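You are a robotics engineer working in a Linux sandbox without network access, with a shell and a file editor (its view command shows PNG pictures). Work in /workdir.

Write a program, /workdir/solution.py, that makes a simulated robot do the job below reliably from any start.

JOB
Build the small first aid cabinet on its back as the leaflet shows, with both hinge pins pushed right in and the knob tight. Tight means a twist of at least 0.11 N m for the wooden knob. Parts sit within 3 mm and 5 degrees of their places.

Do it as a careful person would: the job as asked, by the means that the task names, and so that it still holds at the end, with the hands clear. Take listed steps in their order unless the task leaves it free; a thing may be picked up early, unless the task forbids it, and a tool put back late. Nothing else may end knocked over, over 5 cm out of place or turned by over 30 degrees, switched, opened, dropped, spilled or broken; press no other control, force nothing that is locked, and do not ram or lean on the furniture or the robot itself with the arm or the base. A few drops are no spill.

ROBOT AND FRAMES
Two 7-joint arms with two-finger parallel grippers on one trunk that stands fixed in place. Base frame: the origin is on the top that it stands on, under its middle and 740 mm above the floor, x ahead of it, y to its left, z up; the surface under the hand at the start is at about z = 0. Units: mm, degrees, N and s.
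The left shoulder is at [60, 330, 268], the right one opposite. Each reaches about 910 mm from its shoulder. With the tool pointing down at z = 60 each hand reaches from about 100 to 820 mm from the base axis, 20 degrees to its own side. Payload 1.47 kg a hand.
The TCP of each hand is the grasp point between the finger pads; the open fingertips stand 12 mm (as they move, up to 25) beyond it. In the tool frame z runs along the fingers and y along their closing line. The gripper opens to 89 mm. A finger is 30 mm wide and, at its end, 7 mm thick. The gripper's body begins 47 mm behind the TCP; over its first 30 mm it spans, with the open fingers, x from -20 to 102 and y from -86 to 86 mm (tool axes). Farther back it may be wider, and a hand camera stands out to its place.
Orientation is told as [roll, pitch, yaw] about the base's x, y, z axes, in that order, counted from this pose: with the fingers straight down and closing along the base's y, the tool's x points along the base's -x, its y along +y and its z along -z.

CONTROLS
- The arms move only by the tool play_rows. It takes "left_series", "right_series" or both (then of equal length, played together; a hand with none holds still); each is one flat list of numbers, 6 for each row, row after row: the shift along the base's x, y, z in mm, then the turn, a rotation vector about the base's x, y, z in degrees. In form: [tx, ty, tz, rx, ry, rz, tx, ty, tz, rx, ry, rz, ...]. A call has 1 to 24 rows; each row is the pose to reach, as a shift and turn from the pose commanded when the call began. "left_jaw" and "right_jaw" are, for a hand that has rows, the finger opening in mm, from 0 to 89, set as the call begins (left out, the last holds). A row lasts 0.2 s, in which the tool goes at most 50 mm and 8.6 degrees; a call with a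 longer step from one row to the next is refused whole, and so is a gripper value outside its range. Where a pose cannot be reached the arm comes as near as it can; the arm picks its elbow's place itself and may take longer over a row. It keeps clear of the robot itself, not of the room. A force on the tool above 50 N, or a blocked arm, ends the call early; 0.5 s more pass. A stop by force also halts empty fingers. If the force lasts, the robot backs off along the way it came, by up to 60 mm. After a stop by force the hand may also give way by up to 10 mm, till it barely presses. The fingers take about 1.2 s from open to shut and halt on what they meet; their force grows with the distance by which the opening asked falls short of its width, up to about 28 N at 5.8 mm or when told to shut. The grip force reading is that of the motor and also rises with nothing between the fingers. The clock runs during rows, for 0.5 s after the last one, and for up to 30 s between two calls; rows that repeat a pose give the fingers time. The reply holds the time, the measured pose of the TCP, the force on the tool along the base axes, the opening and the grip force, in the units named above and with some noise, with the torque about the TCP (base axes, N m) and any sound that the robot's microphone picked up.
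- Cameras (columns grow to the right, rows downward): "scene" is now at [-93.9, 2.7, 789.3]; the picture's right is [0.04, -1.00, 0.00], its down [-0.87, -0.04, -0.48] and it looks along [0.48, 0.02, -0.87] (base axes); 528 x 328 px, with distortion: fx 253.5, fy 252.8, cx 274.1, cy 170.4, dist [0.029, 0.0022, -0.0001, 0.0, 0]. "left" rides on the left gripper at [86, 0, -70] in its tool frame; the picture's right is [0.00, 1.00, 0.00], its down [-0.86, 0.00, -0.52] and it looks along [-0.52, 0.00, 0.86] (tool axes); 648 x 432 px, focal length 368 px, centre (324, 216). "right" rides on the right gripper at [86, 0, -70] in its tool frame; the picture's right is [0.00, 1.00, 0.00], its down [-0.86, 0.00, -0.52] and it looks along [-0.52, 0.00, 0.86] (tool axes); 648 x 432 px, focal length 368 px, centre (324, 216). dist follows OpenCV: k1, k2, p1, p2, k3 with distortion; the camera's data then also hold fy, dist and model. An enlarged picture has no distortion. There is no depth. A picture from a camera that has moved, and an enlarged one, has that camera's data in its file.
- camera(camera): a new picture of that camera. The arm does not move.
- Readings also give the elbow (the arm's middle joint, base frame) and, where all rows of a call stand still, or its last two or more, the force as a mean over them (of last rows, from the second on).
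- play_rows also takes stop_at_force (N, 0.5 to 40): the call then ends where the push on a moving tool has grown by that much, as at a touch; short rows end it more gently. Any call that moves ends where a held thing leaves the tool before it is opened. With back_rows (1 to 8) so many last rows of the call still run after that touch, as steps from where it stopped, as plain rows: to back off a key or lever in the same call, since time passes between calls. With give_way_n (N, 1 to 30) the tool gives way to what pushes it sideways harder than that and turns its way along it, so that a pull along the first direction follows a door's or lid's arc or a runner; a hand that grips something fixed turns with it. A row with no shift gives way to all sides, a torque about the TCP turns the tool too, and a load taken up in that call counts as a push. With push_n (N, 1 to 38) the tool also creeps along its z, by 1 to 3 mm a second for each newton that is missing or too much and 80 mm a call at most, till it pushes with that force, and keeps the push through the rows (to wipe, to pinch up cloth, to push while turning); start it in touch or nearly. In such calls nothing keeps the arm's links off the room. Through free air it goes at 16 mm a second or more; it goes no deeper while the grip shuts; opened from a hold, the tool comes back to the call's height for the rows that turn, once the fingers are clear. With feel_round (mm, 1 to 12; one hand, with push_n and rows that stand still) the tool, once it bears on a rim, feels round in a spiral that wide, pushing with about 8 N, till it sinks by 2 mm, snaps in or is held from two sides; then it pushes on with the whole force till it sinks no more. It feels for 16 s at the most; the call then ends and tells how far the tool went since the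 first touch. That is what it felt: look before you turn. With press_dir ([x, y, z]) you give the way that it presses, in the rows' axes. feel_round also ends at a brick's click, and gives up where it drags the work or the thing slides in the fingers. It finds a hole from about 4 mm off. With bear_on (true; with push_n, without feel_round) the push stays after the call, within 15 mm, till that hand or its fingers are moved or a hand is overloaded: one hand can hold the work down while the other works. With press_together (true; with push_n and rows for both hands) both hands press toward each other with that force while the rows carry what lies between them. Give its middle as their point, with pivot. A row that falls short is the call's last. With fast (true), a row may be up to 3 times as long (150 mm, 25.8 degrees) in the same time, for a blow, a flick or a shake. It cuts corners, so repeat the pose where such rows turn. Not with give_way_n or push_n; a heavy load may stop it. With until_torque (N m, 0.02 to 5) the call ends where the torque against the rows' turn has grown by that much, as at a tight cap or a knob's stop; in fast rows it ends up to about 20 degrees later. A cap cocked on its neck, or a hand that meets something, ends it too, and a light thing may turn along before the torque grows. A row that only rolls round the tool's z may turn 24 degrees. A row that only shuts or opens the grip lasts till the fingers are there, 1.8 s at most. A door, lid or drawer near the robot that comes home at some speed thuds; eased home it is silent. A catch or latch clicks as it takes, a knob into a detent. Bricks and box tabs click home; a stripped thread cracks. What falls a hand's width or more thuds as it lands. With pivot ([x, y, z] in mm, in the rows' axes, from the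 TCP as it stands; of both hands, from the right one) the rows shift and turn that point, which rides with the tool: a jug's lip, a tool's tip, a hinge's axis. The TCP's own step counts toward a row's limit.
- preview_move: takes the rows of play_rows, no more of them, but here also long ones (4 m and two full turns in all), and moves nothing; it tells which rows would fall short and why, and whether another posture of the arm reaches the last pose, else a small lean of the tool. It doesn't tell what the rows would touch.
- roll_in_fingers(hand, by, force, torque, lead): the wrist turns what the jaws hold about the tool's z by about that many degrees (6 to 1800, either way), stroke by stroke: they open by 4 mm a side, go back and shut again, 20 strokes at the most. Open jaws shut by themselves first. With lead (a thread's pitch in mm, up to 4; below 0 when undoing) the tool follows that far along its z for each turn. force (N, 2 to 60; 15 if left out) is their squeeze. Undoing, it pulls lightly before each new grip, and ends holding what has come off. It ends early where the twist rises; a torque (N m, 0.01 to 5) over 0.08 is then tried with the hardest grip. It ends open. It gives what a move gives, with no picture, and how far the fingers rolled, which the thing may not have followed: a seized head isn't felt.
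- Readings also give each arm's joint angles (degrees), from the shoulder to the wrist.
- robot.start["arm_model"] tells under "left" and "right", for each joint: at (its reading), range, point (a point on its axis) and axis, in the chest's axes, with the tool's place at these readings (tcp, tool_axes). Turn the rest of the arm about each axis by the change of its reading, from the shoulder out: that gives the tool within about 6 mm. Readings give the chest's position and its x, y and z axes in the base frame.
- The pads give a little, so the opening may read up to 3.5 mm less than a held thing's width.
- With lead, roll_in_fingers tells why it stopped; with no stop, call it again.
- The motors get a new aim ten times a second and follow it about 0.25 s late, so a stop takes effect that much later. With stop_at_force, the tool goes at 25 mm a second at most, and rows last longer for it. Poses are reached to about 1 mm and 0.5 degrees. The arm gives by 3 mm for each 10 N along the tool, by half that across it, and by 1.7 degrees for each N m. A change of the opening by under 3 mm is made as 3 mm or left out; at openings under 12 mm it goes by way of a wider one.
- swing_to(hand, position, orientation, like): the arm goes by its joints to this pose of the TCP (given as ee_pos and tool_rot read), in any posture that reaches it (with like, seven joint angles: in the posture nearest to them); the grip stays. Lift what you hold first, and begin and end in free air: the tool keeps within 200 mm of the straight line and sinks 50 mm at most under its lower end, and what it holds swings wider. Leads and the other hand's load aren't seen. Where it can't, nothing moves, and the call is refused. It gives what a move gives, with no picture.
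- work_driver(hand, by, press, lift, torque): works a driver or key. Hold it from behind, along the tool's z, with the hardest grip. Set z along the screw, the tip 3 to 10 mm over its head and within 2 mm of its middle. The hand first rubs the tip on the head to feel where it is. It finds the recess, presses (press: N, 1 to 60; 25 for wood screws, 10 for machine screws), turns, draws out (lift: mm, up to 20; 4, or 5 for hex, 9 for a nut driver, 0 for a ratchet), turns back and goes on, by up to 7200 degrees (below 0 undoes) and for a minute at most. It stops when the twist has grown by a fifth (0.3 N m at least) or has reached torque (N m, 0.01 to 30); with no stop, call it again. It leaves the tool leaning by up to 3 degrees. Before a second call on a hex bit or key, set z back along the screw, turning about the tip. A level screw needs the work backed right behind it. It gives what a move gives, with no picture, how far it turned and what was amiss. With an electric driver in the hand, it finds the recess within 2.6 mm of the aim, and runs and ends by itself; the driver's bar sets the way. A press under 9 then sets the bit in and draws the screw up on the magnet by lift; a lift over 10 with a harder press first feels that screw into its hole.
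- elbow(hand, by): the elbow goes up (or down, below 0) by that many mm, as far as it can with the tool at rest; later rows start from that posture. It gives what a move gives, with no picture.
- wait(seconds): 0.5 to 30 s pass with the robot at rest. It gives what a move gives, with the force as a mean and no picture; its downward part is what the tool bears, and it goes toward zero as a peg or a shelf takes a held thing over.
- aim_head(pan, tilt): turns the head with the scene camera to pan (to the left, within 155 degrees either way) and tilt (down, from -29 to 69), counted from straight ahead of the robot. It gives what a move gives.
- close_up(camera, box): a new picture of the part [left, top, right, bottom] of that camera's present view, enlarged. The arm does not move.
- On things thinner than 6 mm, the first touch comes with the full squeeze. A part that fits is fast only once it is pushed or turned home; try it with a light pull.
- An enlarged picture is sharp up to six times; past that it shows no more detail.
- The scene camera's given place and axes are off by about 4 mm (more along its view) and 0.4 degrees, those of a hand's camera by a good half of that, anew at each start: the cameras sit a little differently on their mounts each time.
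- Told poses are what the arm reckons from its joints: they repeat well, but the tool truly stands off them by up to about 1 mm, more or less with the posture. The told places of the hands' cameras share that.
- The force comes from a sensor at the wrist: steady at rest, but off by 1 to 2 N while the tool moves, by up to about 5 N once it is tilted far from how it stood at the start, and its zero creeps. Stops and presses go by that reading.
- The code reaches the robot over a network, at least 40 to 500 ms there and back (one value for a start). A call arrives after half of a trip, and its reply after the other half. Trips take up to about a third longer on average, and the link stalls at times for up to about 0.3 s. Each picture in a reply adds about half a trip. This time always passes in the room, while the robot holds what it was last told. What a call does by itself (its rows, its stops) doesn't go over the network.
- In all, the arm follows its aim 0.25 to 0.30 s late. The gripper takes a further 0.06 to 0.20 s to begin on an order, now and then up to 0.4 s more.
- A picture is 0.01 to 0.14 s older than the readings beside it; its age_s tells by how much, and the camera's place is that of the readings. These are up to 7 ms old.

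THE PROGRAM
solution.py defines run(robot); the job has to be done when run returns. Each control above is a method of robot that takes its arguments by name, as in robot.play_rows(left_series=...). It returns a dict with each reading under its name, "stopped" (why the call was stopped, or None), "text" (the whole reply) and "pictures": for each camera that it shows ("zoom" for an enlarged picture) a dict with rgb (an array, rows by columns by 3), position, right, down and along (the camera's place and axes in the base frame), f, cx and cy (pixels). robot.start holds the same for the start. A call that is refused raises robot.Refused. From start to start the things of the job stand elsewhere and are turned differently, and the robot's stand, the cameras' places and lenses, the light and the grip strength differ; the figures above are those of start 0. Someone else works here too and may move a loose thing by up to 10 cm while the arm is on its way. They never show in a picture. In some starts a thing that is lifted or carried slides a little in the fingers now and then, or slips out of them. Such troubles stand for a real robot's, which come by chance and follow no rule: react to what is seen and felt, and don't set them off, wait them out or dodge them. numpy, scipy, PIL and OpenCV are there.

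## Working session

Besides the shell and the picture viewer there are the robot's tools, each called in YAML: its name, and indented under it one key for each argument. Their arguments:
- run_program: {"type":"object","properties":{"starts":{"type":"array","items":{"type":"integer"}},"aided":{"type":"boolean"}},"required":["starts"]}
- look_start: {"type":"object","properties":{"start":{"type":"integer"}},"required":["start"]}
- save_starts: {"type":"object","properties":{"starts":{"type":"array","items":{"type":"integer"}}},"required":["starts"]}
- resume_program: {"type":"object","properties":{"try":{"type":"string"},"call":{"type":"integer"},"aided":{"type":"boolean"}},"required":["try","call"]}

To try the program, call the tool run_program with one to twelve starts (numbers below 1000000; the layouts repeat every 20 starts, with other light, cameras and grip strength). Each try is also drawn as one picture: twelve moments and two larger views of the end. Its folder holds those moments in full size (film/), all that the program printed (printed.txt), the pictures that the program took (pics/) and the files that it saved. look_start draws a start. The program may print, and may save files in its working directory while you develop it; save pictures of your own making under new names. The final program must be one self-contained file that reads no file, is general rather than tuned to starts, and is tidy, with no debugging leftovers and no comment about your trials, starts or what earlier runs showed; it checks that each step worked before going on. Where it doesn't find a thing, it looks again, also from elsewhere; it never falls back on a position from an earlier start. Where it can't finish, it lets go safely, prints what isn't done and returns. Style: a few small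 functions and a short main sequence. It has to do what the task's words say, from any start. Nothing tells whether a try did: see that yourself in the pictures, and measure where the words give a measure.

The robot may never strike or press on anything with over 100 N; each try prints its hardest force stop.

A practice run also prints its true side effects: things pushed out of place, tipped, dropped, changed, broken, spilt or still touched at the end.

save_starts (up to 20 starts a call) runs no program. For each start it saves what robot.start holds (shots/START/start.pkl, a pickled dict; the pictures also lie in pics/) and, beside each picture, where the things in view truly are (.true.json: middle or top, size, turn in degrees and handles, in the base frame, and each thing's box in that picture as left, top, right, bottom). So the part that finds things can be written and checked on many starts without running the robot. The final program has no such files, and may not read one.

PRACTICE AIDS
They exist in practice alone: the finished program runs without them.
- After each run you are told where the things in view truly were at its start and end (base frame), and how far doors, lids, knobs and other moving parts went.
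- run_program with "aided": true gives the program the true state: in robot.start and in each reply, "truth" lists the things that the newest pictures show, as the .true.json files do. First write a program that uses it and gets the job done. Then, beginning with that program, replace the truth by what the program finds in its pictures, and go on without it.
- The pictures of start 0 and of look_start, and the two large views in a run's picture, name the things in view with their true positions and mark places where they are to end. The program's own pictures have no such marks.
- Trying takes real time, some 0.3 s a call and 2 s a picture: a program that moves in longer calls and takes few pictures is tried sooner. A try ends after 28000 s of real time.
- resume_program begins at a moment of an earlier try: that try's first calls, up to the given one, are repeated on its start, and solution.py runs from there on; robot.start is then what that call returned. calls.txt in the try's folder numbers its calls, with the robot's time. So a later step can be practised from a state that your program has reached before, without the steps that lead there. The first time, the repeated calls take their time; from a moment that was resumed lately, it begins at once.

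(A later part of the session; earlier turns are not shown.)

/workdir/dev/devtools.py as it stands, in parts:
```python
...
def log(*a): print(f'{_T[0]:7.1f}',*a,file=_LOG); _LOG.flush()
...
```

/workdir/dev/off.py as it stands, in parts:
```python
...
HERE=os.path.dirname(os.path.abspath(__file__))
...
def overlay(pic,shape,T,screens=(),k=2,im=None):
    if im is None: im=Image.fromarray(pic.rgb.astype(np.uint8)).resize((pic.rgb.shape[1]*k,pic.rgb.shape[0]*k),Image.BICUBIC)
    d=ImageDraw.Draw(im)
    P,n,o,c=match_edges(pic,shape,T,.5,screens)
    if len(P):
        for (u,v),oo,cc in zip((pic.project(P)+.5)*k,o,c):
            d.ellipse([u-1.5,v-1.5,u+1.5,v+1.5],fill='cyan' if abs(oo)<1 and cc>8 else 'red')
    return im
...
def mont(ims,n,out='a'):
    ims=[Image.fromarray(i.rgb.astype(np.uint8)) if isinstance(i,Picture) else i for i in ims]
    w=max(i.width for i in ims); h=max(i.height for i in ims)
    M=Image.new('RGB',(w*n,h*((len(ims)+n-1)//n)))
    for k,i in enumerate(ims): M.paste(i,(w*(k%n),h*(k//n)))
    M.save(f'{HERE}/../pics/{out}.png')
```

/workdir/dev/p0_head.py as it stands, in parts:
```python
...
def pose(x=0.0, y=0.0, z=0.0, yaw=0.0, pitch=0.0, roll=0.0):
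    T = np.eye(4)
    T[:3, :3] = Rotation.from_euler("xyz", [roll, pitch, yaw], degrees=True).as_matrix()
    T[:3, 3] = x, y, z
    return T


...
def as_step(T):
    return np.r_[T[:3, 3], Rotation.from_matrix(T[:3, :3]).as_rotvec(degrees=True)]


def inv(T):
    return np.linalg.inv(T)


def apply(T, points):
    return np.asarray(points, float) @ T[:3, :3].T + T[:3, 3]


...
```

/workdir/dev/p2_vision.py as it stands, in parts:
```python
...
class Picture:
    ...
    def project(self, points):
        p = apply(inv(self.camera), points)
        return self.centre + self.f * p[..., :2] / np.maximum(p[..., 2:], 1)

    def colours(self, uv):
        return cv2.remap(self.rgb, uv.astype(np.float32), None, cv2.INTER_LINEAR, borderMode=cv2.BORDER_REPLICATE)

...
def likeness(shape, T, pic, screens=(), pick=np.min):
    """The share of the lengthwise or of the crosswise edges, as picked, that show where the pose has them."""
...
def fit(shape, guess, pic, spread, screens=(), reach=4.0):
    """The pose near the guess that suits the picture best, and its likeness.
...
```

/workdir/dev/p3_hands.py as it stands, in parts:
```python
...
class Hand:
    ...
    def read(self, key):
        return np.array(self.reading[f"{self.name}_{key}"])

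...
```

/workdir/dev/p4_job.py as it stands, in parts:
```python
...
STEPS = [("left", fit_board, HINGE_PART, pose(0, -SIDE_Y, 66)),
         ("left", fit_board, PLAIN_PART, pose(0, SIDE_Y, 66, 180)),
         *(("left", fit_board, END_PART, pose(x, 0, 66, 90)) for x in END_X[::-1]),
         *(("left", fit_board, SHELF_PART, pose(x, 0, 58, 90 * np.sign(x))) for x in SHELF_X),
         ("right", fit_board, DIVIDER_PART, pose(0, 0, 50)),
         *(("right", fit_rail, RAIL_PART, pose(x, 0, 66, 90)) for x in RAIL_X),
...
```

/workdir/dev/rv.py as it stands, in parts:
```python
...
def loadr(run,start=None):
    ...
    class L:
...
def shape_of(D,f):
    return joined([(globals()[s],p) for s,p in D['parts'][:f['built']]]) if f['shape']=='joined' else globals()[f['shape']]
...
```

```bash
cd /workdir/dev; cat off.py; ./lg 24 9 60 135 | cut -c1-170 | head -50
```

```text
import sys,pickle,glob,json
import numpy as np
from PIL import Image, ImageDraw
import os
HERE=os.path.dirname(os.path.abspath(__file__))
for f in sorted(glob.glob(HERE+'/p[0-9]_*.py')): exec(compile(open(f).read(),f,'exec'))
np.set_printoptions(precision=2,suppress=True,linewidth=170)
def campose(d):
    T=np.eye(4); M=np.c_[d['right'],d['down'],d['along']]; T[:3,:3]=Rotation.from_matrix(M).as_matrix(); T[:3,3]=d['position']; return T
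def overlay(pic,shape,T,screens=(),k=2,im=None):
    if im is None: im=Image.fromarray(pic.rgb.astype(np.uint8)).resize((pic.rgb.shape[1]*k,pic.rgb.shape[0]*k),Image.BICUBIC)
    d=ImageDraw.Draw(im)
    P,n,o,c=match_edges(pic,shape,T,.5,screens)
    if len(P):
        for (u,v),oo,cc in zip((pic.project(P)+.5)*k,o,c):
            d.ellipse([u-1.5,v-1.5,u+1.5,v+1.5],fill='cyan' if abs(oo)<1 and cc>8 else 'red')
    return im
def xyy(T): return np.r_[T[:3,3],Rotation.from_matrix(T[:3,:3]).as_euler('xyz',degrees=True)]
def load(run):
    r=glob.glob(f'{HERE}/../runs/{run:03d}_*')[0]; D=pickle.load(open(r+'/dump.pkl','rb'))
    out=[]
    for d in D['pics']:
        p=Picture(d,d['camera'],d['screens']); p.tool=d['tool']; p.hand=d['hand']; p.t=d['t']; out.append(p)
    return out,D
def mont(ims,n,out='a'):
    ims=[Image.fromarray(i.rgb.astype(np.uint8)) if isinstance(i,Picture) else i for i in ims]
    w=max(i.width for i in ims); h=max(i.height for i in ims)
    M=Image.new('RGB',(w*n,h*((len(ims)+n-1)//n)))
    for k,i in enumerate(ims): M.paste(i,(w*(k%n),h*(k//n)))
    M.save(f'{HERE}/../pics/{out}.png')
 60.3 l n=6 goal [352.27 -22.62 239.86 0. 21. 180.] err [-0.28 -0.32 0.36 -0.28 -0. 0.47] F [-0.5 0.5 -0.2] M [-0.07 -0.09 -0.02] w 88.8 q7 60.4 
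 60.3 PIC 12 left [352.4 -22.3 240.3 -0.1 21. -179.5]
 63.2 l n=11 goal [333.06 73.66 207.8 0. 11. -120.] err [-0.03 0.6 -0.11 0.16 -0. -0.29] F [-0.4 0.2 -0.1] M [-0.02 -0.06 -0.01] w 88.8 q7 101.1 
 63.2 PIC 13 left [333.6 73.4 207.7 0.1 11. -120.3]
 63.2 MOUNT [1.11 -0.96 1.27 0.16 0.08 -0.04] [365.68 45.38 11.93 -0. 0.01 -88.11]
 63.2 >> find left hinge side
 64.3 l n=1 {'left_jaw': 89.0} goal [333.6 73.4 207.7 0.1 11. -120.3] err [0.22 0.01 0.04 0.02 -0. -0.1] F [-0.5 -0.1 -0.3] M [0.02 -0.08 -0.01] w 88.8 q7 101.1 
 69.4 l n=22 goal [330.42 271.51 395.41 0. 21. 90.] err [0.39 -0.08 0.36 -0.28 0.2 0.47] F [0.2 0. -0.1] M [-0.02 0.03 -0.01] w 88.8 q7 -64.2 
 70.6 l n=3 goal [330.42 271.51 395.41 0. 21. 90.] err [0.13 0.02 -0.06 -0.1 -0.3 -0.] F [-0.2 -0.5 0.1] M [0.06 -0.04 0.01] w 88.8 q7 -64.5 
 70.6 PIC 14 left [330.4 271.6 395.3 -0.1 20.7 90.]
 70.6 cand HINGE_SIDE 14 0.99 [336.19 300.61 168.29]
 70.6 cand HINGE_SIDE 14 0.72 [327.25 257.48 168.3]
 70.6 cand HINGE_SIDE 14 0.67 [352.68 252.22 168.3]
 70.6 cand HINGE_SIDE 14 0.78 [270.44 269.26 168.31]
 70.6 cand HINGE_SIDE 14 0.58 [418.45 283.55 168.29]
 70.6 cand HINGE_SIDE 14 0.60 [253.91 317.68 168.29]
 70.6 >> take left hinge side
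 75.4 l n=12 goal [355.77 296.55 190. 0. 0. 168.29] err [0.29 0.42 -0.4 0. -0. -0.39] F [0.1 0.3 0.] M [-0.05 -0.01 -0.01] w 88.8 q7 1.6 
 76.8 l n=4 goal [355.77 296.55 128.03 0. 0. 168.29] err [0.04 -0.35 0.57 -0. 0.1 0.01] F [0. -0.2 0.] M [0.02 -0.02 0.01] w 88.8 q7 1.5 
 78.7 l n=1 {'left_jaw': 22.0} goal [355.8 296.9 128.6 0. 0.1 168.3] err [0.08 0.12 0. 0. -0. 0.] F [0. 0. 0.1] M [0. -0.02 0.] w 21.5 q7 1.5 
 78.7 PIC 15 left [355.7 296.8 128.6 0. 0.1 168.3]
 78.7 FIT take HINGE_SIDE pic 15 moved [-0.01 0.77 -0.11 0. -0. -0.03] like 0.97 -> [336.05 299.85 78.92 0. -0. 168.26]
 80.6 l n=3 touch=5 goal [336.05 299.85 117.92 0. 0. 168.26] err [-0.04 -0.06 -0.62 0.1 -0. -0.06] F [-0.1 0. 0.3] M [-0.01 -0.04 0.01] w 21.5 q7 1.6 
 81.8 l n=3 touch=5 goal [336.05 299.85 117.92 0. 0. 168.26] err [-0.06 0.04 0.18 0.1 0. 0.04] F [0. -0.1 0.2] M [-0.01 -0.01 -0.01] w 21.5 q7 1.8 
 85.0 l n=13 touch=6 goal [336.1 299.8 63.1 0.1 0. 168.3] err [0.04 -0.2 -0.3 0. 0. 0.1] F [0. -0.2 0.1] M [0.03 -0.01 0.01] w 21.5 q7 1.0 
 86.4 l n=1 {'left_jaw': 0.0} goal [336.1 300. 62.8 0.1 0. 168.4] err [0. 0. 0. 0. 0. -0.] F [-0.1 0. 0.] M [-0.01 -0.03 0.] w 12.0 q7 1.0 
 87.8 l n=4 goal [336.1 300. 97.8 0.1 0. 168.4] err [0.41 -0.02 0.3 -0. 0. 0.] F [0.2 -0.2 -1.1] M [0.02 0.01 -0.01] w 12.0 q7 2.4 
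 87.8 >> insert left
 89.0 l n=3 goal [335.7 300.1 190. 0.1 0. 168.4] err [0.01 0.92 -0.2 -0. -0.1 0.] F [0.3 0.2 -1.6] M [-0.04 0.04 0.01] w 12.0 q7 2.6 
 92.6 l n=15 goal [310.41 113.62 190. 0. 0. -88.11] err [0.02 0.09 0.2 0.1 -0.1 -0.09] F [0. 0. -1.] M [-0.01 0. -0.01] w 12.0 q7 119.9 
 93.8 l n=3 goal [310.41 113.62 171.82 0. 0. -88.11] err [-0.56 0.41 -0.12 -0.1 -0. 0.31] F [-0.1 0.1 -1.1] M [-0.02 -0.02 0.01] w 12.0 q7 120.4 
 94.6 l n=1 {'left_jaw': 0.0} goal [310.8 114.2 171.7 -0.1 0. -87.8] err [0. -0. 0.1 0. -0. -0.] F [0. -0.2 -1.1] M [0.02 -0.02 0.01] w 12.0 q7 120.4 
 94.6 PIC 16 left [310.8 114.2 171.8 -0.1 0. -87.8]
 94.6 INHAND hinge side 16 [-1.1 -6.7 -32.9] tilt 0
 94.6 FIT refit joined pic 16 moved [0.06 0.11 0.06 0.01 0.01 -0.01] like 0.89 -> [365.79 45.33 12. 0.01 0.01 -88.12]
 95.5 l n=1 goal [310.8 114.2 190. -0.1 0. -87.8] err [-0.28 0.51 0.3 -0. -0.1 -0.] F [0.1 -0.2 -1.] M [0.02 -0.01 0.] w 12.0 q7 120.1 
 96.5 l n=2 goal [286.84 42.76 190. 0. 0. -88.12] err [0.96 0.03 -0.3 -0.2 0.3 -0.18] F [0. 0.3 -1.3] M [-0.07 -0.01 0.] w 12.0 q7 131.0 
 98.1 l n=5 goal [286.84 42.76 90.82 0. 0. -88.12] err [-0.76 -0.61 -0.32 0.2 -0.2 -0.18] F [-0.2 0. -1.2] M [0. -0.05 0.] w 12.0 q7 136.2 
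 101.6 l n=16 touch=2 goal [286.2 43.5 68.5 0.2 -0.2 -88.3] err [0.22 0.21 4.5 -0. -0. 0.] F [-0.3 0.2 -1.2] M [-0.04 -0.06 -0.01] w 12.0 q7 139.1 STOP14 by as much as wa
 101.6 offset hinge side [-0.61 3.53 11.18] 661
 102.8 l n=3 touch=5 goal [282.84 42.63 75. 0. 0. -88.12] err [0.32 -0.25 -0.2 -0.2 0.3 0.02] F [0. 0. -1.] M [-0.02 -0.02 0.] w 12.0 q7 139.7 
 104.0 l n=3 touch=5 goal [282.84 42.63 75. 0. 0. -88.12] err [0.22 -0.25 0.3 0.3 0. 0.42] F [-0.1 0. -1.3] M [-0.01 -0.04 0.] w 12.0 q7 139.9 
 105.2 l n=3 touch=5 goal [282.84 42.63 75. 0. 0. -88.12] err [-0.56 0.18 -0.3 -0.1 -0. -0.08] F [-0.2 0. -1.4] M [-0.01 -0.05 0.] w 12.0 q7 138.9 
 106.5 l n=3 touch=5 goal [282.84 42.63 75. 0. 0. -88.12] err [0.23 0.05 0.5 -0. -0.1 -0.08] F [0. -0.2 -1.5] M [0.02 -0.02 -0.01] w 12.0 q7 139.0 
 108.0 l n=6 touch=2 goal [282.9 42.4 68.5 -0. -0.1 -88.2] err [0.51 -0.02 3.2 -0. 0.1 -0.1] F [-0.1 -0.2 -1.4] M [0.02 -0.02 0.] w 12.0 q7 139.9 STOP5 by as much as was 
 108.0 offset hinge side [0.73 0.04 9.7] 665
 109.2 l n=3 touch=5 goal [283.54 42.65 75. 0. 0. -88.12] err [-0.55 -0.22 0. 0. -0.1 0.22] F [0. 0. -1.1] M [-0.01 -0.01 0.] w 12.0 q7 139.1 
 110.4 l n=3 touch=5 goal [283.54 42.65 75. 0. 0. -88.12] err [-0.04 0.06 -0.1 0.1 -0.1 -0.08] F [-0.3 0. -1.1] M [-0.01 -0.06 0.] w 12.0 q7 139.0 
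 112.0 l n=6 touch=2 goal [283.6 42.7 67.9 0.1 -0.1 -88.2] err [0.41 0.19 3.2 -0. -0.1 -0.1] F [-0.2 -0.5 -1.4] M [-0.05 -0.03 -0.01] w 12.0 q7 139.7 STOP5 by as much as 
 112.0 offset hinge side [0.31 0.92 9.1] 665
```

```bash
cd /workdir/dev; cat > ih.py <<'E'
from rv import *
for run,s in [(int(a.split(':')[0]),int(a.split(':')[1])) for a in sys.argv[1:]]:
    P,D=loadr(run,s); L=open(f'{HERE}/../runs/{run:03d}_start{s}/log.txt').read().split('\n'); ims=[]
    print('start',s)
    for f in D['fits']:
        d=D['pics'][f['n']]
        if f['who']!='refit' or not d['part'] or d['part'] in('door','hinge pin','knob'): continue
        p=P[f['n']]; part=next(st[2] for st in STEPS if st[2].name==d['part'])
        G=p.tool@p.held
        T,like=fit(part.shape,G,p,(2,2,2,0.05,0.3,0.5))
        i=next(i for i,l in enumerate(L) if f'PIC {p.n} ' in l); off=None; n=0
        for l in L[i+1:]:
            if 'PIC' in l: break
            if 'offset' in l: off=l.split('[')[1].split(']')[0]; n+=1
        print(f"  {p.n:3d} {d['part']:11s} moved {as_step(inv(G)@T)} like {like:.2f} max {likeness(part.shape,T,p,(),np.max):.2f} went in at [{off}] n={n}")
        im=overlay(p,part.shape,T,k=1); ims.append(overlay(p,shape_of(D,f),f['T'],f['screens'],k=1,im=im))
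mont([ims[i] for i in (0,2,4,5,6,7)],3)
E
python3 ih.py 24:0 24:3 24:19 24:9
```

```text
start 0
   16 hinge side  moved [ 0.92  0.57 -3.05 -0.    0.24  2.63] like 0.57 max 0.61 went in at [ 0.11 -1.1   0.  ] n=18
   20 plain side  moved [ 1.84 -1.34 -0.78  0.   -0.39  0.05] like 0.58 max 0.80 went in at [-1.34  1.57 10.2 ] n=18
   23 plain side  moved [ 4.02 -0.15 -7.1   0.   -0.12 -0.82] like 0.11 max 0.34 went in at [None] n=0
   26 plain side  moved [ 2.1  -1.48 -0.89  0.   -0.38  0.05] like 0.55 max 0.82 went in at [-0.75  1.38 11.1 ] n=18
   29 plain side  moved [ 1.9  -1.21 -7.47  0.   -0.59  0.13] like 0.68 max 0.84 went in at [-1.02  1.86  0.1 ] n=20
   33 end board   moved [-0.78  1.15 -2.58 -0.    0.07 -0.04] like 0.89 max 0.93 went in at [ 0.02 -0.08  0.2 ] n=5
   37 end board   moved [-0.64  0.89 -2.8  -0.    0.09  0.03] like 0.89 max 0.91 went in at [ 0.62 -1.17 -0.5 ] n=6
   41 shelf       moved [ 0.92 -0.86 -1.01  0.   -0.77  0.1 ] like 0.94 max 0.95 went in at [0.41 0.68 0.  ] n=7
   45 shelf       moved [-0.18  0.04 -1.58  0.   -0.14 -0.01] like 0.44 max 0.74 went in at [-1.27  0.1  -0.1 ] n=8
start 3
   16 hinge side  moved [ 5.77  0.05 -4.39 -0.   -0.17  1.74] like 0.49 max 0.65 went in at [-0.86  1.66 10.7 ] n=18
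   19 hinge side  moved [ 1.96  0.86 -4.18  0.   -0.39  0.06] like 0.54 max 0.65 went in at [-0.36 -0.79 -0.1 ] n=18
   23 plain side  moved [ 0.48 -1.09 -0.18  0.   -0.27 -0.11] like 0.57 max 0.71 went in at [-0.22  0.7  -0.1 ] n=5
   27 end board   moved [-0.24  0.17 -1.6  -0.   -0.05 -0.16] like 0.00 max 0.96 went in at [-0.31 -0.03 -0.4 ] n=6
   31 end board   moved [-0.17  0.45 -1.73 -0.   -0.05 -0.14] like 0.88 max 0.89 went in at [-0.07  0.    0.3 ] n=4
   35 shelf       moved [ 1.01  0.51 -0.53  0.   -0.39  0.06] like 0.92 max 0.98 went in at [-0.1  -0.19 -0.2 ] n=8
   39 shelf       moved [ 2.77 -0.34 -0.61  0.   -0.11 -0.12] like 0.72 max 0.77 went in at [-0.45  0.11 -0.4 ] n=4
start 19
   16 hinge side  moved [-0.44 -0.48  0.13  0.    0.34 -0.05] like 0.69 max 0.70 went in at [ 0.3   1.05 -0.3 ] n=5
   20 plain side  moved [-1.7   1.24 -0.06  0.   -0.37  0.04] like 0.62 max 0.74 went in at [ 0.05  1.47 11.9 ] n=18
   23 plain side  moved [-1.94  2.11  0.06 -0.    0.06  2.74] like 0.64 max 0.82 went in at [-0.68  1.51 11.1 ] n=18
start 9
   16 hinge side  moved [-0.26 -1.29 -1.22  0.   -0.48  0.05] like 0.53 max 0.66 went in at [ 1.24  0.19 -0.1 ] n=7
   20 plain side  moved [-1.25  2.    0.09 -0.   -0.02  2.74] like 0.67 max 0.74 went in at [ 0.9  -1.12 -0.1 ] n=11
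   24 end board   moved [ 0.11  0.38 -1.5  -0.    0.05 -0.04] like 0.56 max 0.95 went in at [-0.13 -0.18 -0.4 ] n=5
   28 end board   moved [-0.22  0.26 -1.61 -0.    0.04 -0.03] like 0.57 max 0.86 went in at [ 0.52 -0.38 -0.3 ] n=4
   32 shelf       moved [ 2.37 -0.11 -1.27 -0.   -0.3   0.2 ] like 0.88 max 0.93 went in at [-0.22  0.46  0.2 ] n=5
   36 shelf       moved [-2.55  0.11 -0.15  0.   -0.38 -0.02] like 0.68 max 0.76 went in at [ 1.91 -0.54  0.  ] n=15
   40 divider     moved [ 0.11  0.11 -1.46  0.    0.02  0.08] like 0.00 max 0.97 went in at [-0.82 -0.01 -0.1 ] n=12
   44 rail        moved [ 1.46 -1.32 -3.19  0.   -0.12  0.13] like 0.89 max 0.99 went in at [-0.53  0.85 -0.4 ] n=5
   48 rail        moved [ 1.87 -1.74 -2.16  0.   -0.08  0.01] like 0.89 max 0.97 went in at [-0.85  0.57 -0.8 ] n=13
   52 rail        moved [ 1.76 -1.56  1.69 -0.    0.01  0.33] like 0.89 max 0.99 went in at [-3.5   0.05  2.51] n=16
   55 rail        moved [ 1.5  -1.55  0.43  0.    0.01  0.27] like 0.89 max 0.99 went in at [-1.88  1.24  1.3 ] n=20
```

View /workdir/pics/a.png

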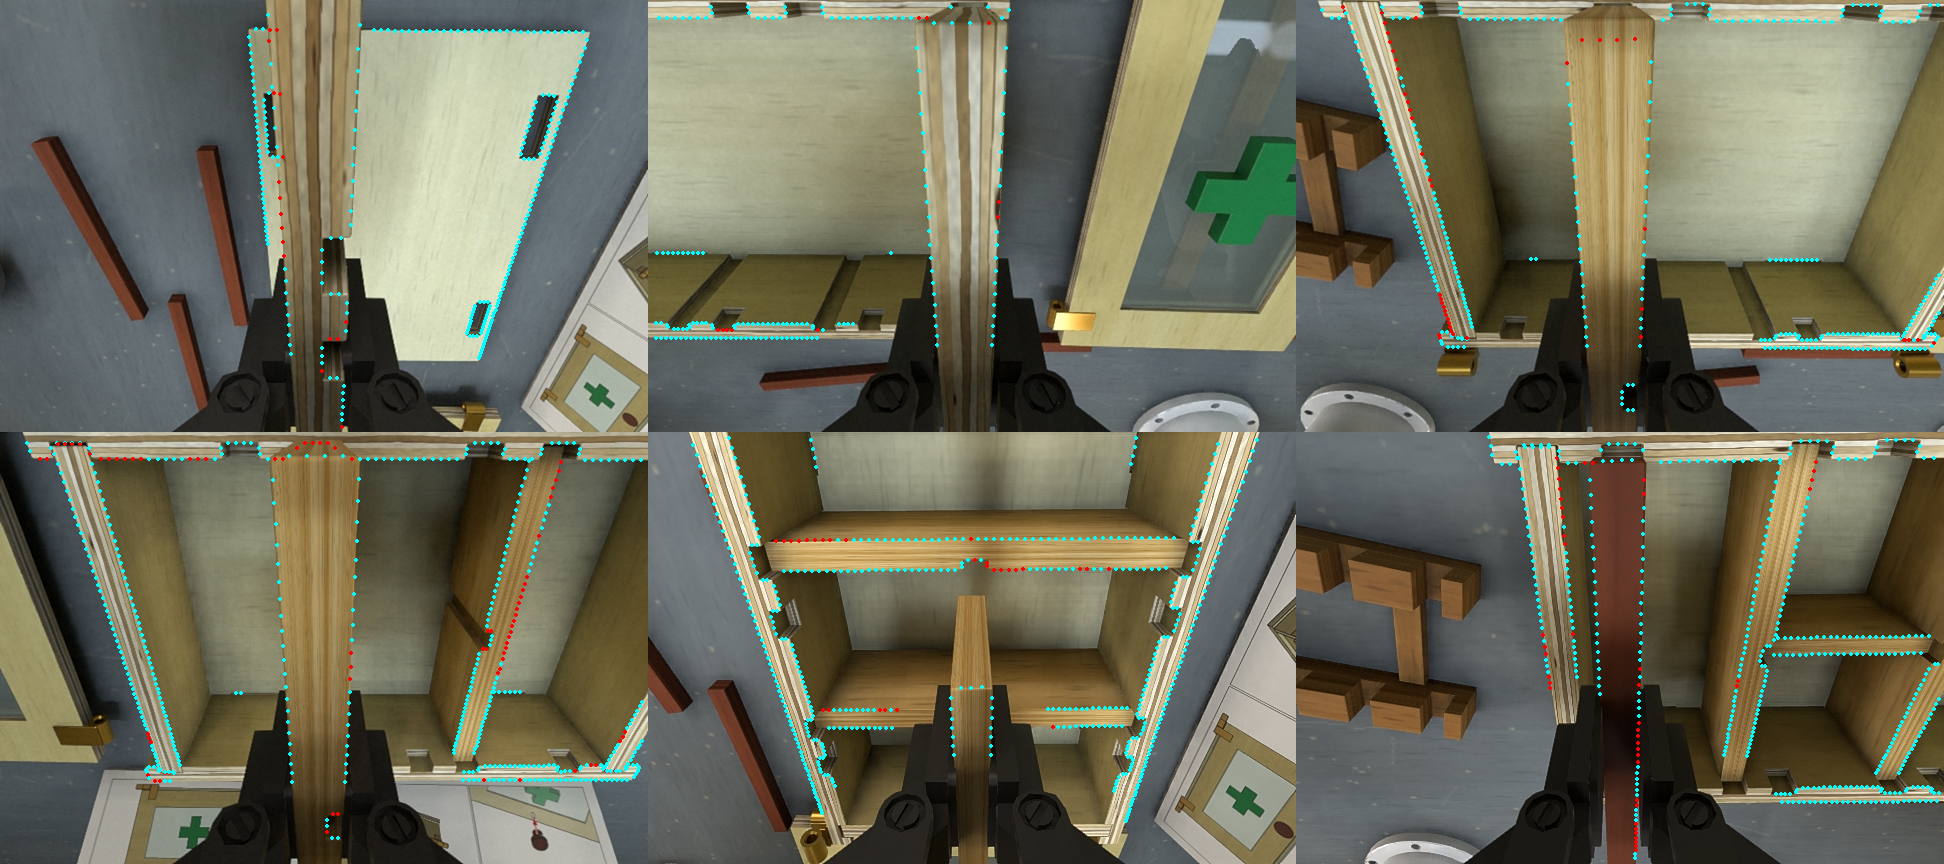

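```bash
cd /workdir/dev; cat > fc.py <<'E'
from rv import *
def finger_y(p):
    out=[]
    for z in (-22,-20,-18,-16):
        ys=np.arange(-30,30.01,.05); pts=np.c_[np.full(len(ys),-8.),ys,np.full(len(ys),z)]
        v=p.colours(p.project(apply(p.tool,pts))[None])[0].mean(1)
        dark=np.flatnonzero(v<45)
        if len(dark): out.append(((ys[dark[0]]+ys[dark[-1]])/2,ys[dark[-1]]-ys[dark[0]]))
    return np.array(out)
rows=[]
for s in (0,1,2,3,4,6,9,11,13,17,18,19):
    P,D=loadr(27,s); acc={}
    for f in D['fits']:
        p=D['pics'][f['n']]
        if f['who']=='refit' and p['part'] and p['truth']:
            H=p['tool']; Q=H@p['held']
            c=[x for x in p['truth'] if p['part'].split()[-1] in x['name']]; b=[x for x in p['truth'] if 'back' in x['name']]
            if not c or not b or p['part']=='hinge side': continue
            x=min(c,key=lambda x:np.linalg.norm(x['centre']-Q[:3,3]))
            e1=H[:3,:3].T@(np.array(x['centre'])-Q[:3,3]); e2=H[:3,:3].T@(np.array(b[0]['centre'])-f['T'][:3,3])
            fy=finger_y(P[f['n']]); ok=fy[fy[:,1]<40] if len(fy) else fy
            acc.setdefault(p['hand'],[]).append((*(e1-e2)[:2],np.median(ok[:,0]) if len(ok) else np.nan))
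            rows.append((s,p['part'],*(e1-e2)[:2]))
    for h,a in acc.items():
        a=np.array(a); print(s,h,len(a),'rel',np.median(a[:,:2],0),'sd',a[:,:2].std(0),'finger',np.nanmedian(a[:,2]).round(2),np.nanstd(a[:,2]).round(2))
for n in sorted({r[1] for r in rows}):
    a=np.array([r[2:] for r in rows if r[1]==n]); print(n,len(a),np.median(a,0),a.std(0))
E
python3 fc.py
```

```text
0 left 7 rel [ 0.56 -0.65] sd [0.99 1.25] finger -0.67 0.49
0 right 5 rel [-1.31  0.35] sd [1.17 0.27] finger 6.74 2.71
1 left 7 rel [0.02 1.11] sd [0.45 2.45] finger 0.7 0.28
1 right 5 rel [-82.06   0.3 ] sd [32.66  2.2 ] finger -0.06 0.19
2 left 9 rel [-0.65  0.67] sd [3.8  0.84] finger 0.38 0.43
2 right 16 rel [-4.61 -1.11] sd [3.13 0.57] finger 5.66 1.69
3 left 7 rel [0.44 0.2 ] sd [2.27 2.92] finger 0.79 0.6
3 right 5 rel [0.37 0.33] sd [32.71  2.79] finger -0.72 3.36
4 left 7 rel [-0.96 -1.41] sd [1.17 1.93] finger 1.6 1.8
4 right 3 rel [-0.17 -0.46] sd [0.21 1.18] finger 0.8 0.0
6 left 5 rel [-0.84 -0.2 ] sd [0.95 0.61] finger -0.86 0.88
6 right 4 rel [-1.34  0.82] sd [1.74 0.39] finger 0.53 0.0
9 left 6 rel [-0.41  0.48] sd [1.13 2.15] finger 0.05 0.48
9 right 4 rel [ 0.32 -1.63] sd [0.87 0.9 ] finger 2.81 2.6
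11 left 5 rel [-0.37  0.62] sd [0.39 2.59] finger 0.18 0.6
13 left 9 rel [-0.57  0.02] sd [1.67 3.69] finger -0.01 0.47
13 right 17 rel [-4.97 -0.58] sd [4.78 0.35] finger 4.24 2.5
17 left 8 rel [-1.28 -1.6 ] sd [1.43 1.09] finger -0.31 0.73
17 right 2 rel [0.19 0.21] sd [0.24 0.4 ] finger 0.24 0.0
18 left 5 rel [-0.03 -0.18] sd [0.74 0.52] finger -1.04 1.88
18 right 4 rel [-0.37 -0.54] sd [0.88 1.03] finger 8.63 2.2
19 left 6 rel [0.   0.23] sd [1.03 0.7 ] finger 0.03 3.06
divider 16 [-0.54  0.49] [38.13  2.04]
end board 34 [-0.25  0.21] [1.43 2.86]
plain side 12 [0.08 0.89] [0.98 0.79]
rail 56 [-2.08 -0.81] [3.6  0.81]
shelf 28 [-0.53  0.02] [1.61 1.66]
```

```bash
cd /workdir/dev; cat > sg.py <<'E'
from rv import *
def dark_places(tool,pic,z):
    ys=np.arange(-16,16,0.05)
    grey=pic.colours(pic.project(apply(tool,[(-15,y,z) for y in ys]))[None])[0].mean(1)
    return ys[grey<0.7*grey.min()+0.3*np.median(grey[abs(ys)<3])],grey
ims=[]
for run,ss in ((27,(0,1,2,3,4,6,9,11,13,17,18,19)),(24,(0,3,19))):
  for s in ss:
    P,D=loadr(run,s); out=[]
    for n,d in enumerate(D['pics']):
        if not d['part'] or d['part'] in('rail','door') or not d['truth']: continue
        part=next(st[2] for st in STEPS if st[2].name==d['part']); p=P[n]
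        H=p.tool@pose(0,0,-part.grasp[1]); c=[x for x in d['truth'] if d['part'].split()[-1] in x['name']]
        if not c: continue
        x=min(c,key=lambda x:np.linalg.norm(x['centre']-H[:3,3]))
        tz=-apply(inv(H),x['centre'])[2]-{'hinge side':32.5,'plain side':38.5,'end board':33,'shelf':29,'divider':25}[d['part']]
        dk,g=dark_places(p.tool,p,-5)
        if not (dk<0).any() or not (dk>0).any(): out.append(f'{d["part"][0]}:none'); continue
        half=(dk[dk>0][0]-dk[dk<0][-1])/2
        est=75*part.width/2/half-70-part.grasp[1]
        out.append(f'{d["part"][0]}:{est:.0f}/{tz:.0f}')
        if abs(est-tz)>7 or tz>10: ims.append(Image.fromarray(p.rgb[200:,200:450].astype(np.uint8)))
    print(run,s,*out)
mont(ims[:14],7)
E
python3 sg.py
```

```text
27 0 h:none p:-0/-1 e:-1/-0 e:4/5 e:6/5 e:5/5 e:6/5 e:6/5 e:4/5 s:4/5 s:7/8 s:-0/0 d:-1/-0
27 1 h:18/-1 p:-0/-0 e:-1/-1 e:-1/-1 e:-2/-1 e:-0/-1 e:-1/-1 e:8/-1 e:1/-1 e:-1/-1 s:-0/-0 s:0/-0 d:-0/0 d:1/0 d:-1/0 d:-1/-1 d:-1/-1 d:-1/-1
27 2 h:19/0 p:0/3 e:-3/0 e:-3/-0 e:3/5 e:2/6 e:2/5 e:2/5 e:2/5 e:2/6 e:9/12 s:-4/0 s:-3/1 d:-2/1
27 3 h:none p:3/5 e:-2/-0 e:-2/0 e:-2/-0 e:-2/0 e:-2/-0 e:-2/-1 e:-2/-0 s:4/7 s:5/7 s:4/7 s:5/7 s:5/7 s:5/7 s:10/12 s:9/12 s:-2/0 d:1/1 d:1/0 d:1/1 d:1/0 d:1/1 d:6/6
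27 4 h:-2/1 p:17/19 e:-2/-0 e:-3/-1 s:-3/-0 s:-3/0 s:-3/0 s:-3/-0 s:-3/-0 s:-3/0 s:-0/3 d:-1/1
27 6 h:8/0 p:5/7 e:-1/0 e:-3/-1 s:2/2 s:-1/-1 d:-2/0
27 9 h:-2/0 p:-2/-0 e:-1/0 e:-2/-0 e:-2/-1 e:-2/-1 e:-2/-1 e:-2/-0 e:-2/-0 s:-1/1 s:-1/-0 d:-1/0
27 11 h:-2/-1 p:-1/-1 e:-1/-0 e:0/-0 e:-0/-1 e:-1/-0 e:-0/-1 e:-1/-0 e:-1/-1 s:-0/-0
27 13 h:none p:-1/0 e:-2/-1 e:-1/0 e:-2/-0 e:-1/-0 e:2/3 e:2/3 e:638/3 e:7/1 e:-0/-0 s:none s:-1/-0 s:-1/0 s:-1/0 s:-1/1 s:-1/0 s:-1/-0 d:-1/-0
27 17 h:none p:-1/0 e:-1/-1 e:-1/-0 s:-1/-0 s:-1/-0 d:1/0
27 18 h:-1/-1 p:-0/-1 e:1/-1 e:2/1 s:1/-0 s:1/-1 d:-2/-0
27 19 h:-0/-0 p:0/-0 e:0/-0 e:446/5 s:5/6 s:-1/-0 s:none
24 0 h:1/2 p:0/-1 p:none p:-1/-0 p:7/7 e:-0/1 e:-0/-0 s:-1/-1 s:-0/-1
24 3 h:-2/-1 h:2/3 p:-2/-0 e:-1/1 e:-1/-0 s:-2/-0 s:-2/-0
24 19 h:-1/0 p:0/1 p:0/0
```

View /workdir/pics/a.png

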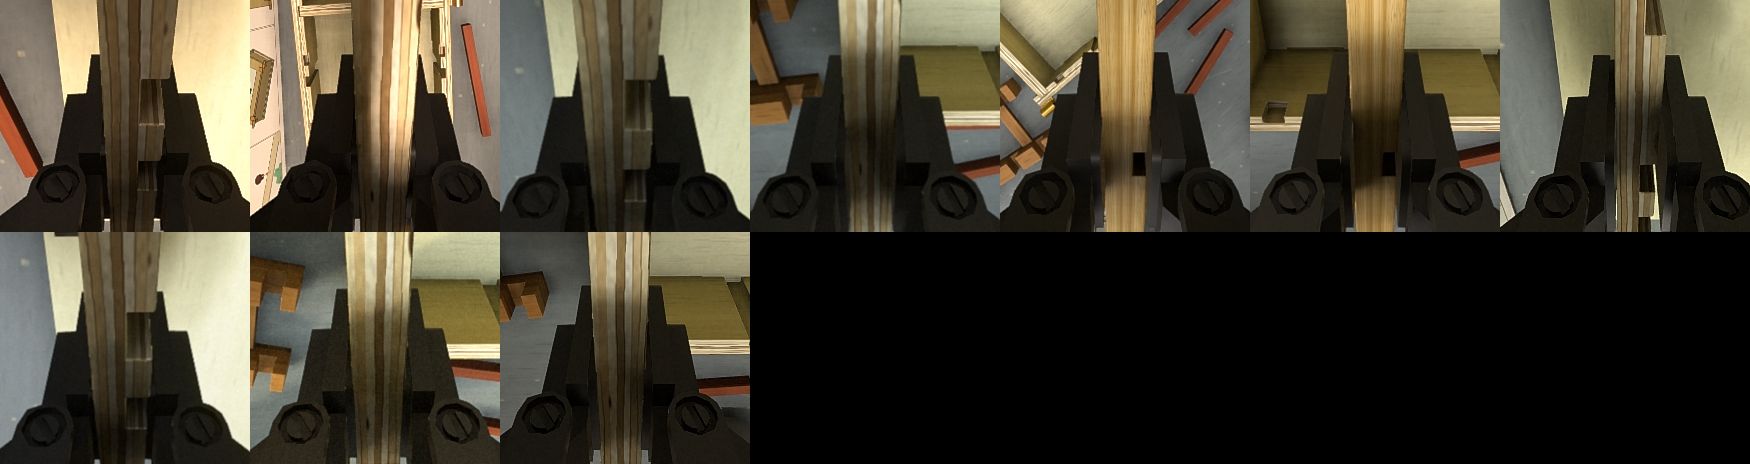

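```bash
cd /workdir/dev; cat > fz.py <<'E'
from rv import *
R={}
for s in (0,1,2,3,4,6,9,11,13,17,18,19):
    P,D=loadr(27,s); seen=set()
    for f in D['fits']:
        d=D['pics'][f['n']]
        if f['who'] not in('refit','take') or not d['truth'] or f['like']<.5: continue
        if f['who']=='refit' and not d['part']: continue
        if f['who']=='take': name=f['shape'].lower().replace('_',' ').split()[0]
        else: name='back'
        key=(f['who'],f['shape'],f['built'],d['part'])
        if key in seen: continue
        seen.add(key)
        c=[x for x in d['truth'] if name in x['name']]
        if not c: continue
        x=min(c,key=lambda x:np.linalg.norm(np.array(x['centre'])[:2]-f['T'][:2,3])); p=P[f['n']]; r=[]
        for sz in (f['spread'][2],2.0):
            sp=np.array(f['spread'],float); sp[2]=sz
            T,l=fit(shape_of(D,f),f['guess'],p,sp,f['screens'])
            e=d['tool'][:3,:3].T@(np.array(x['centre'])-T[:3,3]); r+=[e[0],e[1],T[2,3]-f['guess'][2,3]]
        R.setdefault((s,d['hand']),[]).append((f['who'][0]+':'+(d['part'] or f['shape']).lower()[:3],r))
for k,v in R.items():
    if k[1]=='left': print(k[0],*[f"{n} {r[0]:.1f}>{r[3]:.1f}({r[5]:.0f})" for n,r in v if n[2:] not in('hin',)],sep='|')
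for col in (0,3):
    out={}
    for k,v in R.items():
        for (n,r),(n2,r2) in zip(v,v[1:]):
            if n[0]=='t' and n2[0]=='r': out.setdefault(n2,[]).append(r[col]-r2[col])
    print({n:(round(np.mean(a),2),round(np.std(a),2),len(a)) for n,a in out.items()})
E
python3 fz.py | sed 's/np.float64//g'
```

```text
0|t:pla 1.8>1.4(-1)|r:pla -0.6>-0.6(0)|t:end 1.8>1.4(-2)|r:end 0.6>0.7(1)|t:end 1.8>1.4(-2)|r:end 1.5>1.4(-0)|t:she 1.9>1.6(-1)|r:she 1.1>1.1(-0)|t:she 2.0>1.7(-1)|r:she -1.4>-1.4(0)
1|t:pla -0.8>-1.0(-1)|r:pla -0.2>-0.2(0)|t:end -0.8>-1.3(-3)|r:end -0.2>0.1(1)|t:end 0.1>-0.3(-2)|r:end -0.3>0.0(1)|t:she -0.1>-0.3(-1)|r:she -0.8>-0.8(-0)|t:she -0.4>-0.5(-1)|r:she 1.1>1.0(-1)
2|t:pla -0.1>0.1(1)|r:pla 0.3>0.3(0)|t:end 0.0>0.0(0)|r:end 0.6>0.6(-0)|t:end -0.6>-0.7(-0)|r:end 0.3>0.3(0)|t:she -0.8>-0.7(1)|r:she 0.5>0.5(0)|t:she 0.2>0.3(1)|r:she 0.8>0.8(0)|t:rai -0.5>-0.7(-2)|r:rai -0.1>-0.1(-0)
3|t:pla 1.0>1.0(-0)|r:pla 0.8>0.9(1)|t:end 0.7>0.6(-0)|r:end 1.1>1.2(1)|t:end 0.8>0.7(-1)|r:end 0.9>1.0(0)|t:she 0.7>0.7(0)|r:she 0.5>0.5(0)|t:she 1.0>1.1(0)|r:she -0.3>-0.3(0)
4|t:pla -1.0>-0.7(1)|r:pla -1.6>-1.6(1)|t:end -0.8>-1.1(-2)|r:end 0.6>0.8(1)|t:end -0.7>-1.1(-2)|r:end -0.8>0.5(1)|t:she -0.8>-0.7(1)|r:she -0.4>-0.4(-0)|t:she -0.8>-0.6(1)|r:she 1.4>1.4(-0)|r:rai -0.2>-0.2(-0)|t:rai -2.5>-3.1(-5)
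6|t:pla -1.1>-1.1(0)|r:pla -1.2>-1.2(0)|t:end -0.4>-0.6(-1)|r:end 0.3>0.3(0)|t:end -0.2>-0.4(-1)|r:end -0.7>-0.5(1)|t:she -0.4>-0.5(-0)|r:she -0.4>-0.4(0)|t:she -0.1>-0.1(-0)|r:she 0.5>0.5(-0)
9|t:pla -0.8>-0.7(0)|r:pla -0.4>-0.4(0)|t:end -0.7>-0.8(-1)|r:end -1.0>-0.9(0)|t:end -0.3>-0.4(-0)|r:end -0.7>-0.8(-0)|t:she -0.5>-0.5(0)|r:she -1.2>-1.2(-0)|t:she -1.0>-1.0(-0)|r:she 1.9>1.9(0)
11|t:pla 0.4>0.1(-1)|r:pla 1.2>1.2(-0)|t:end 0.1>-0.4(-3)|r:end 0.8>0.8(0)|t:end -0.3>-0.6(-1)|r:end 1.4>1.5(0)|t:she 0.2>-0.1(-1)|r:she -0.1>-0.1(-0)
13|t:pla -0.6>-0.6(0)|r:pla -0.4>-0.4(0)|t:end -1.0>-1.5(-3)|r:end -1.3>-1.4(-0)|t:end -0.4>-0.6(-1)|r:end -0.4>-0.3(0)|t:she -0.8>-0.8(-0)|r:she 0.0>0.0(0)|t:she -0.2>-0.2(-0)|r:she 1.1>1.1(0)
17|t:pla -1.2>-1.2(0)|r:pla -2.1>-2.1(1)|r:end -1.3>-1.0(1)|t:end -1.5>-1.7(-1)|r:end -0.4>-0.2(1)|t:she -1.8>-1.8(0)|r:she -0.6>-0.6(0)|t:she -1.5>-1.6(-0)|r:she 0.2>0.2(0)|t:rai -3.9>-4.3(-2)|r:rai -0.5>-0.5(0)|t:rai -3.5>-4.3(-5)|r:rai 0.2>0.2(-0)
18|t:pla 0.6>-0.1(-2)|r:pla -1.5>-1.5(-1)|t:end -0.5>-1.0(-2)|r:end -0.5>-0.5(0)|t:end -0.6>-1.0(-2)|r:end 0.8>0.7(-1)|t:she -0.6>-1.1(-2)|r:she 0.2>0.1(-1)|t:she -0.7>-1.1(-2)|r:she -0.2>-0.2(-1)
19|t:pla -0.8>-0.7(0)|r:pla -0.3>-0.3(0)|r:end -1.4>-1.3(0)|t:end -1.0>-1.3(-1)|r:end -0.8>-0.7(1)|t:she -0.7>-0.7(0)|r:she -0.8>-0.8(0)|t:she -1.6>-1.5(0)|r:she 1.0>1.0(1)
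{'r:hin': ((-0.72), (1.55), 12), 'r:pla': ((0.3), (1.01), 12), 'r:end': ((-0.27), (0.69), 22), 'r:she': ((-0.48), (1.36), 23), 'r:rai': ((-0.47), (1.47), 23), 'r:div': ((-0.45), (1.22), 4)}
{'r:hin': ((-0.78), (1.51), 12), 'r:pla': ((0.21), (0.88), 12), 'r:end': ((-0.69), (0.75), 22), 'r:she': ((-0.54), (1.3), 23), 'r:rai': ((-0.75), (1.59), 23), 'r:div': ((-1.17), (1.16), 4)}
```

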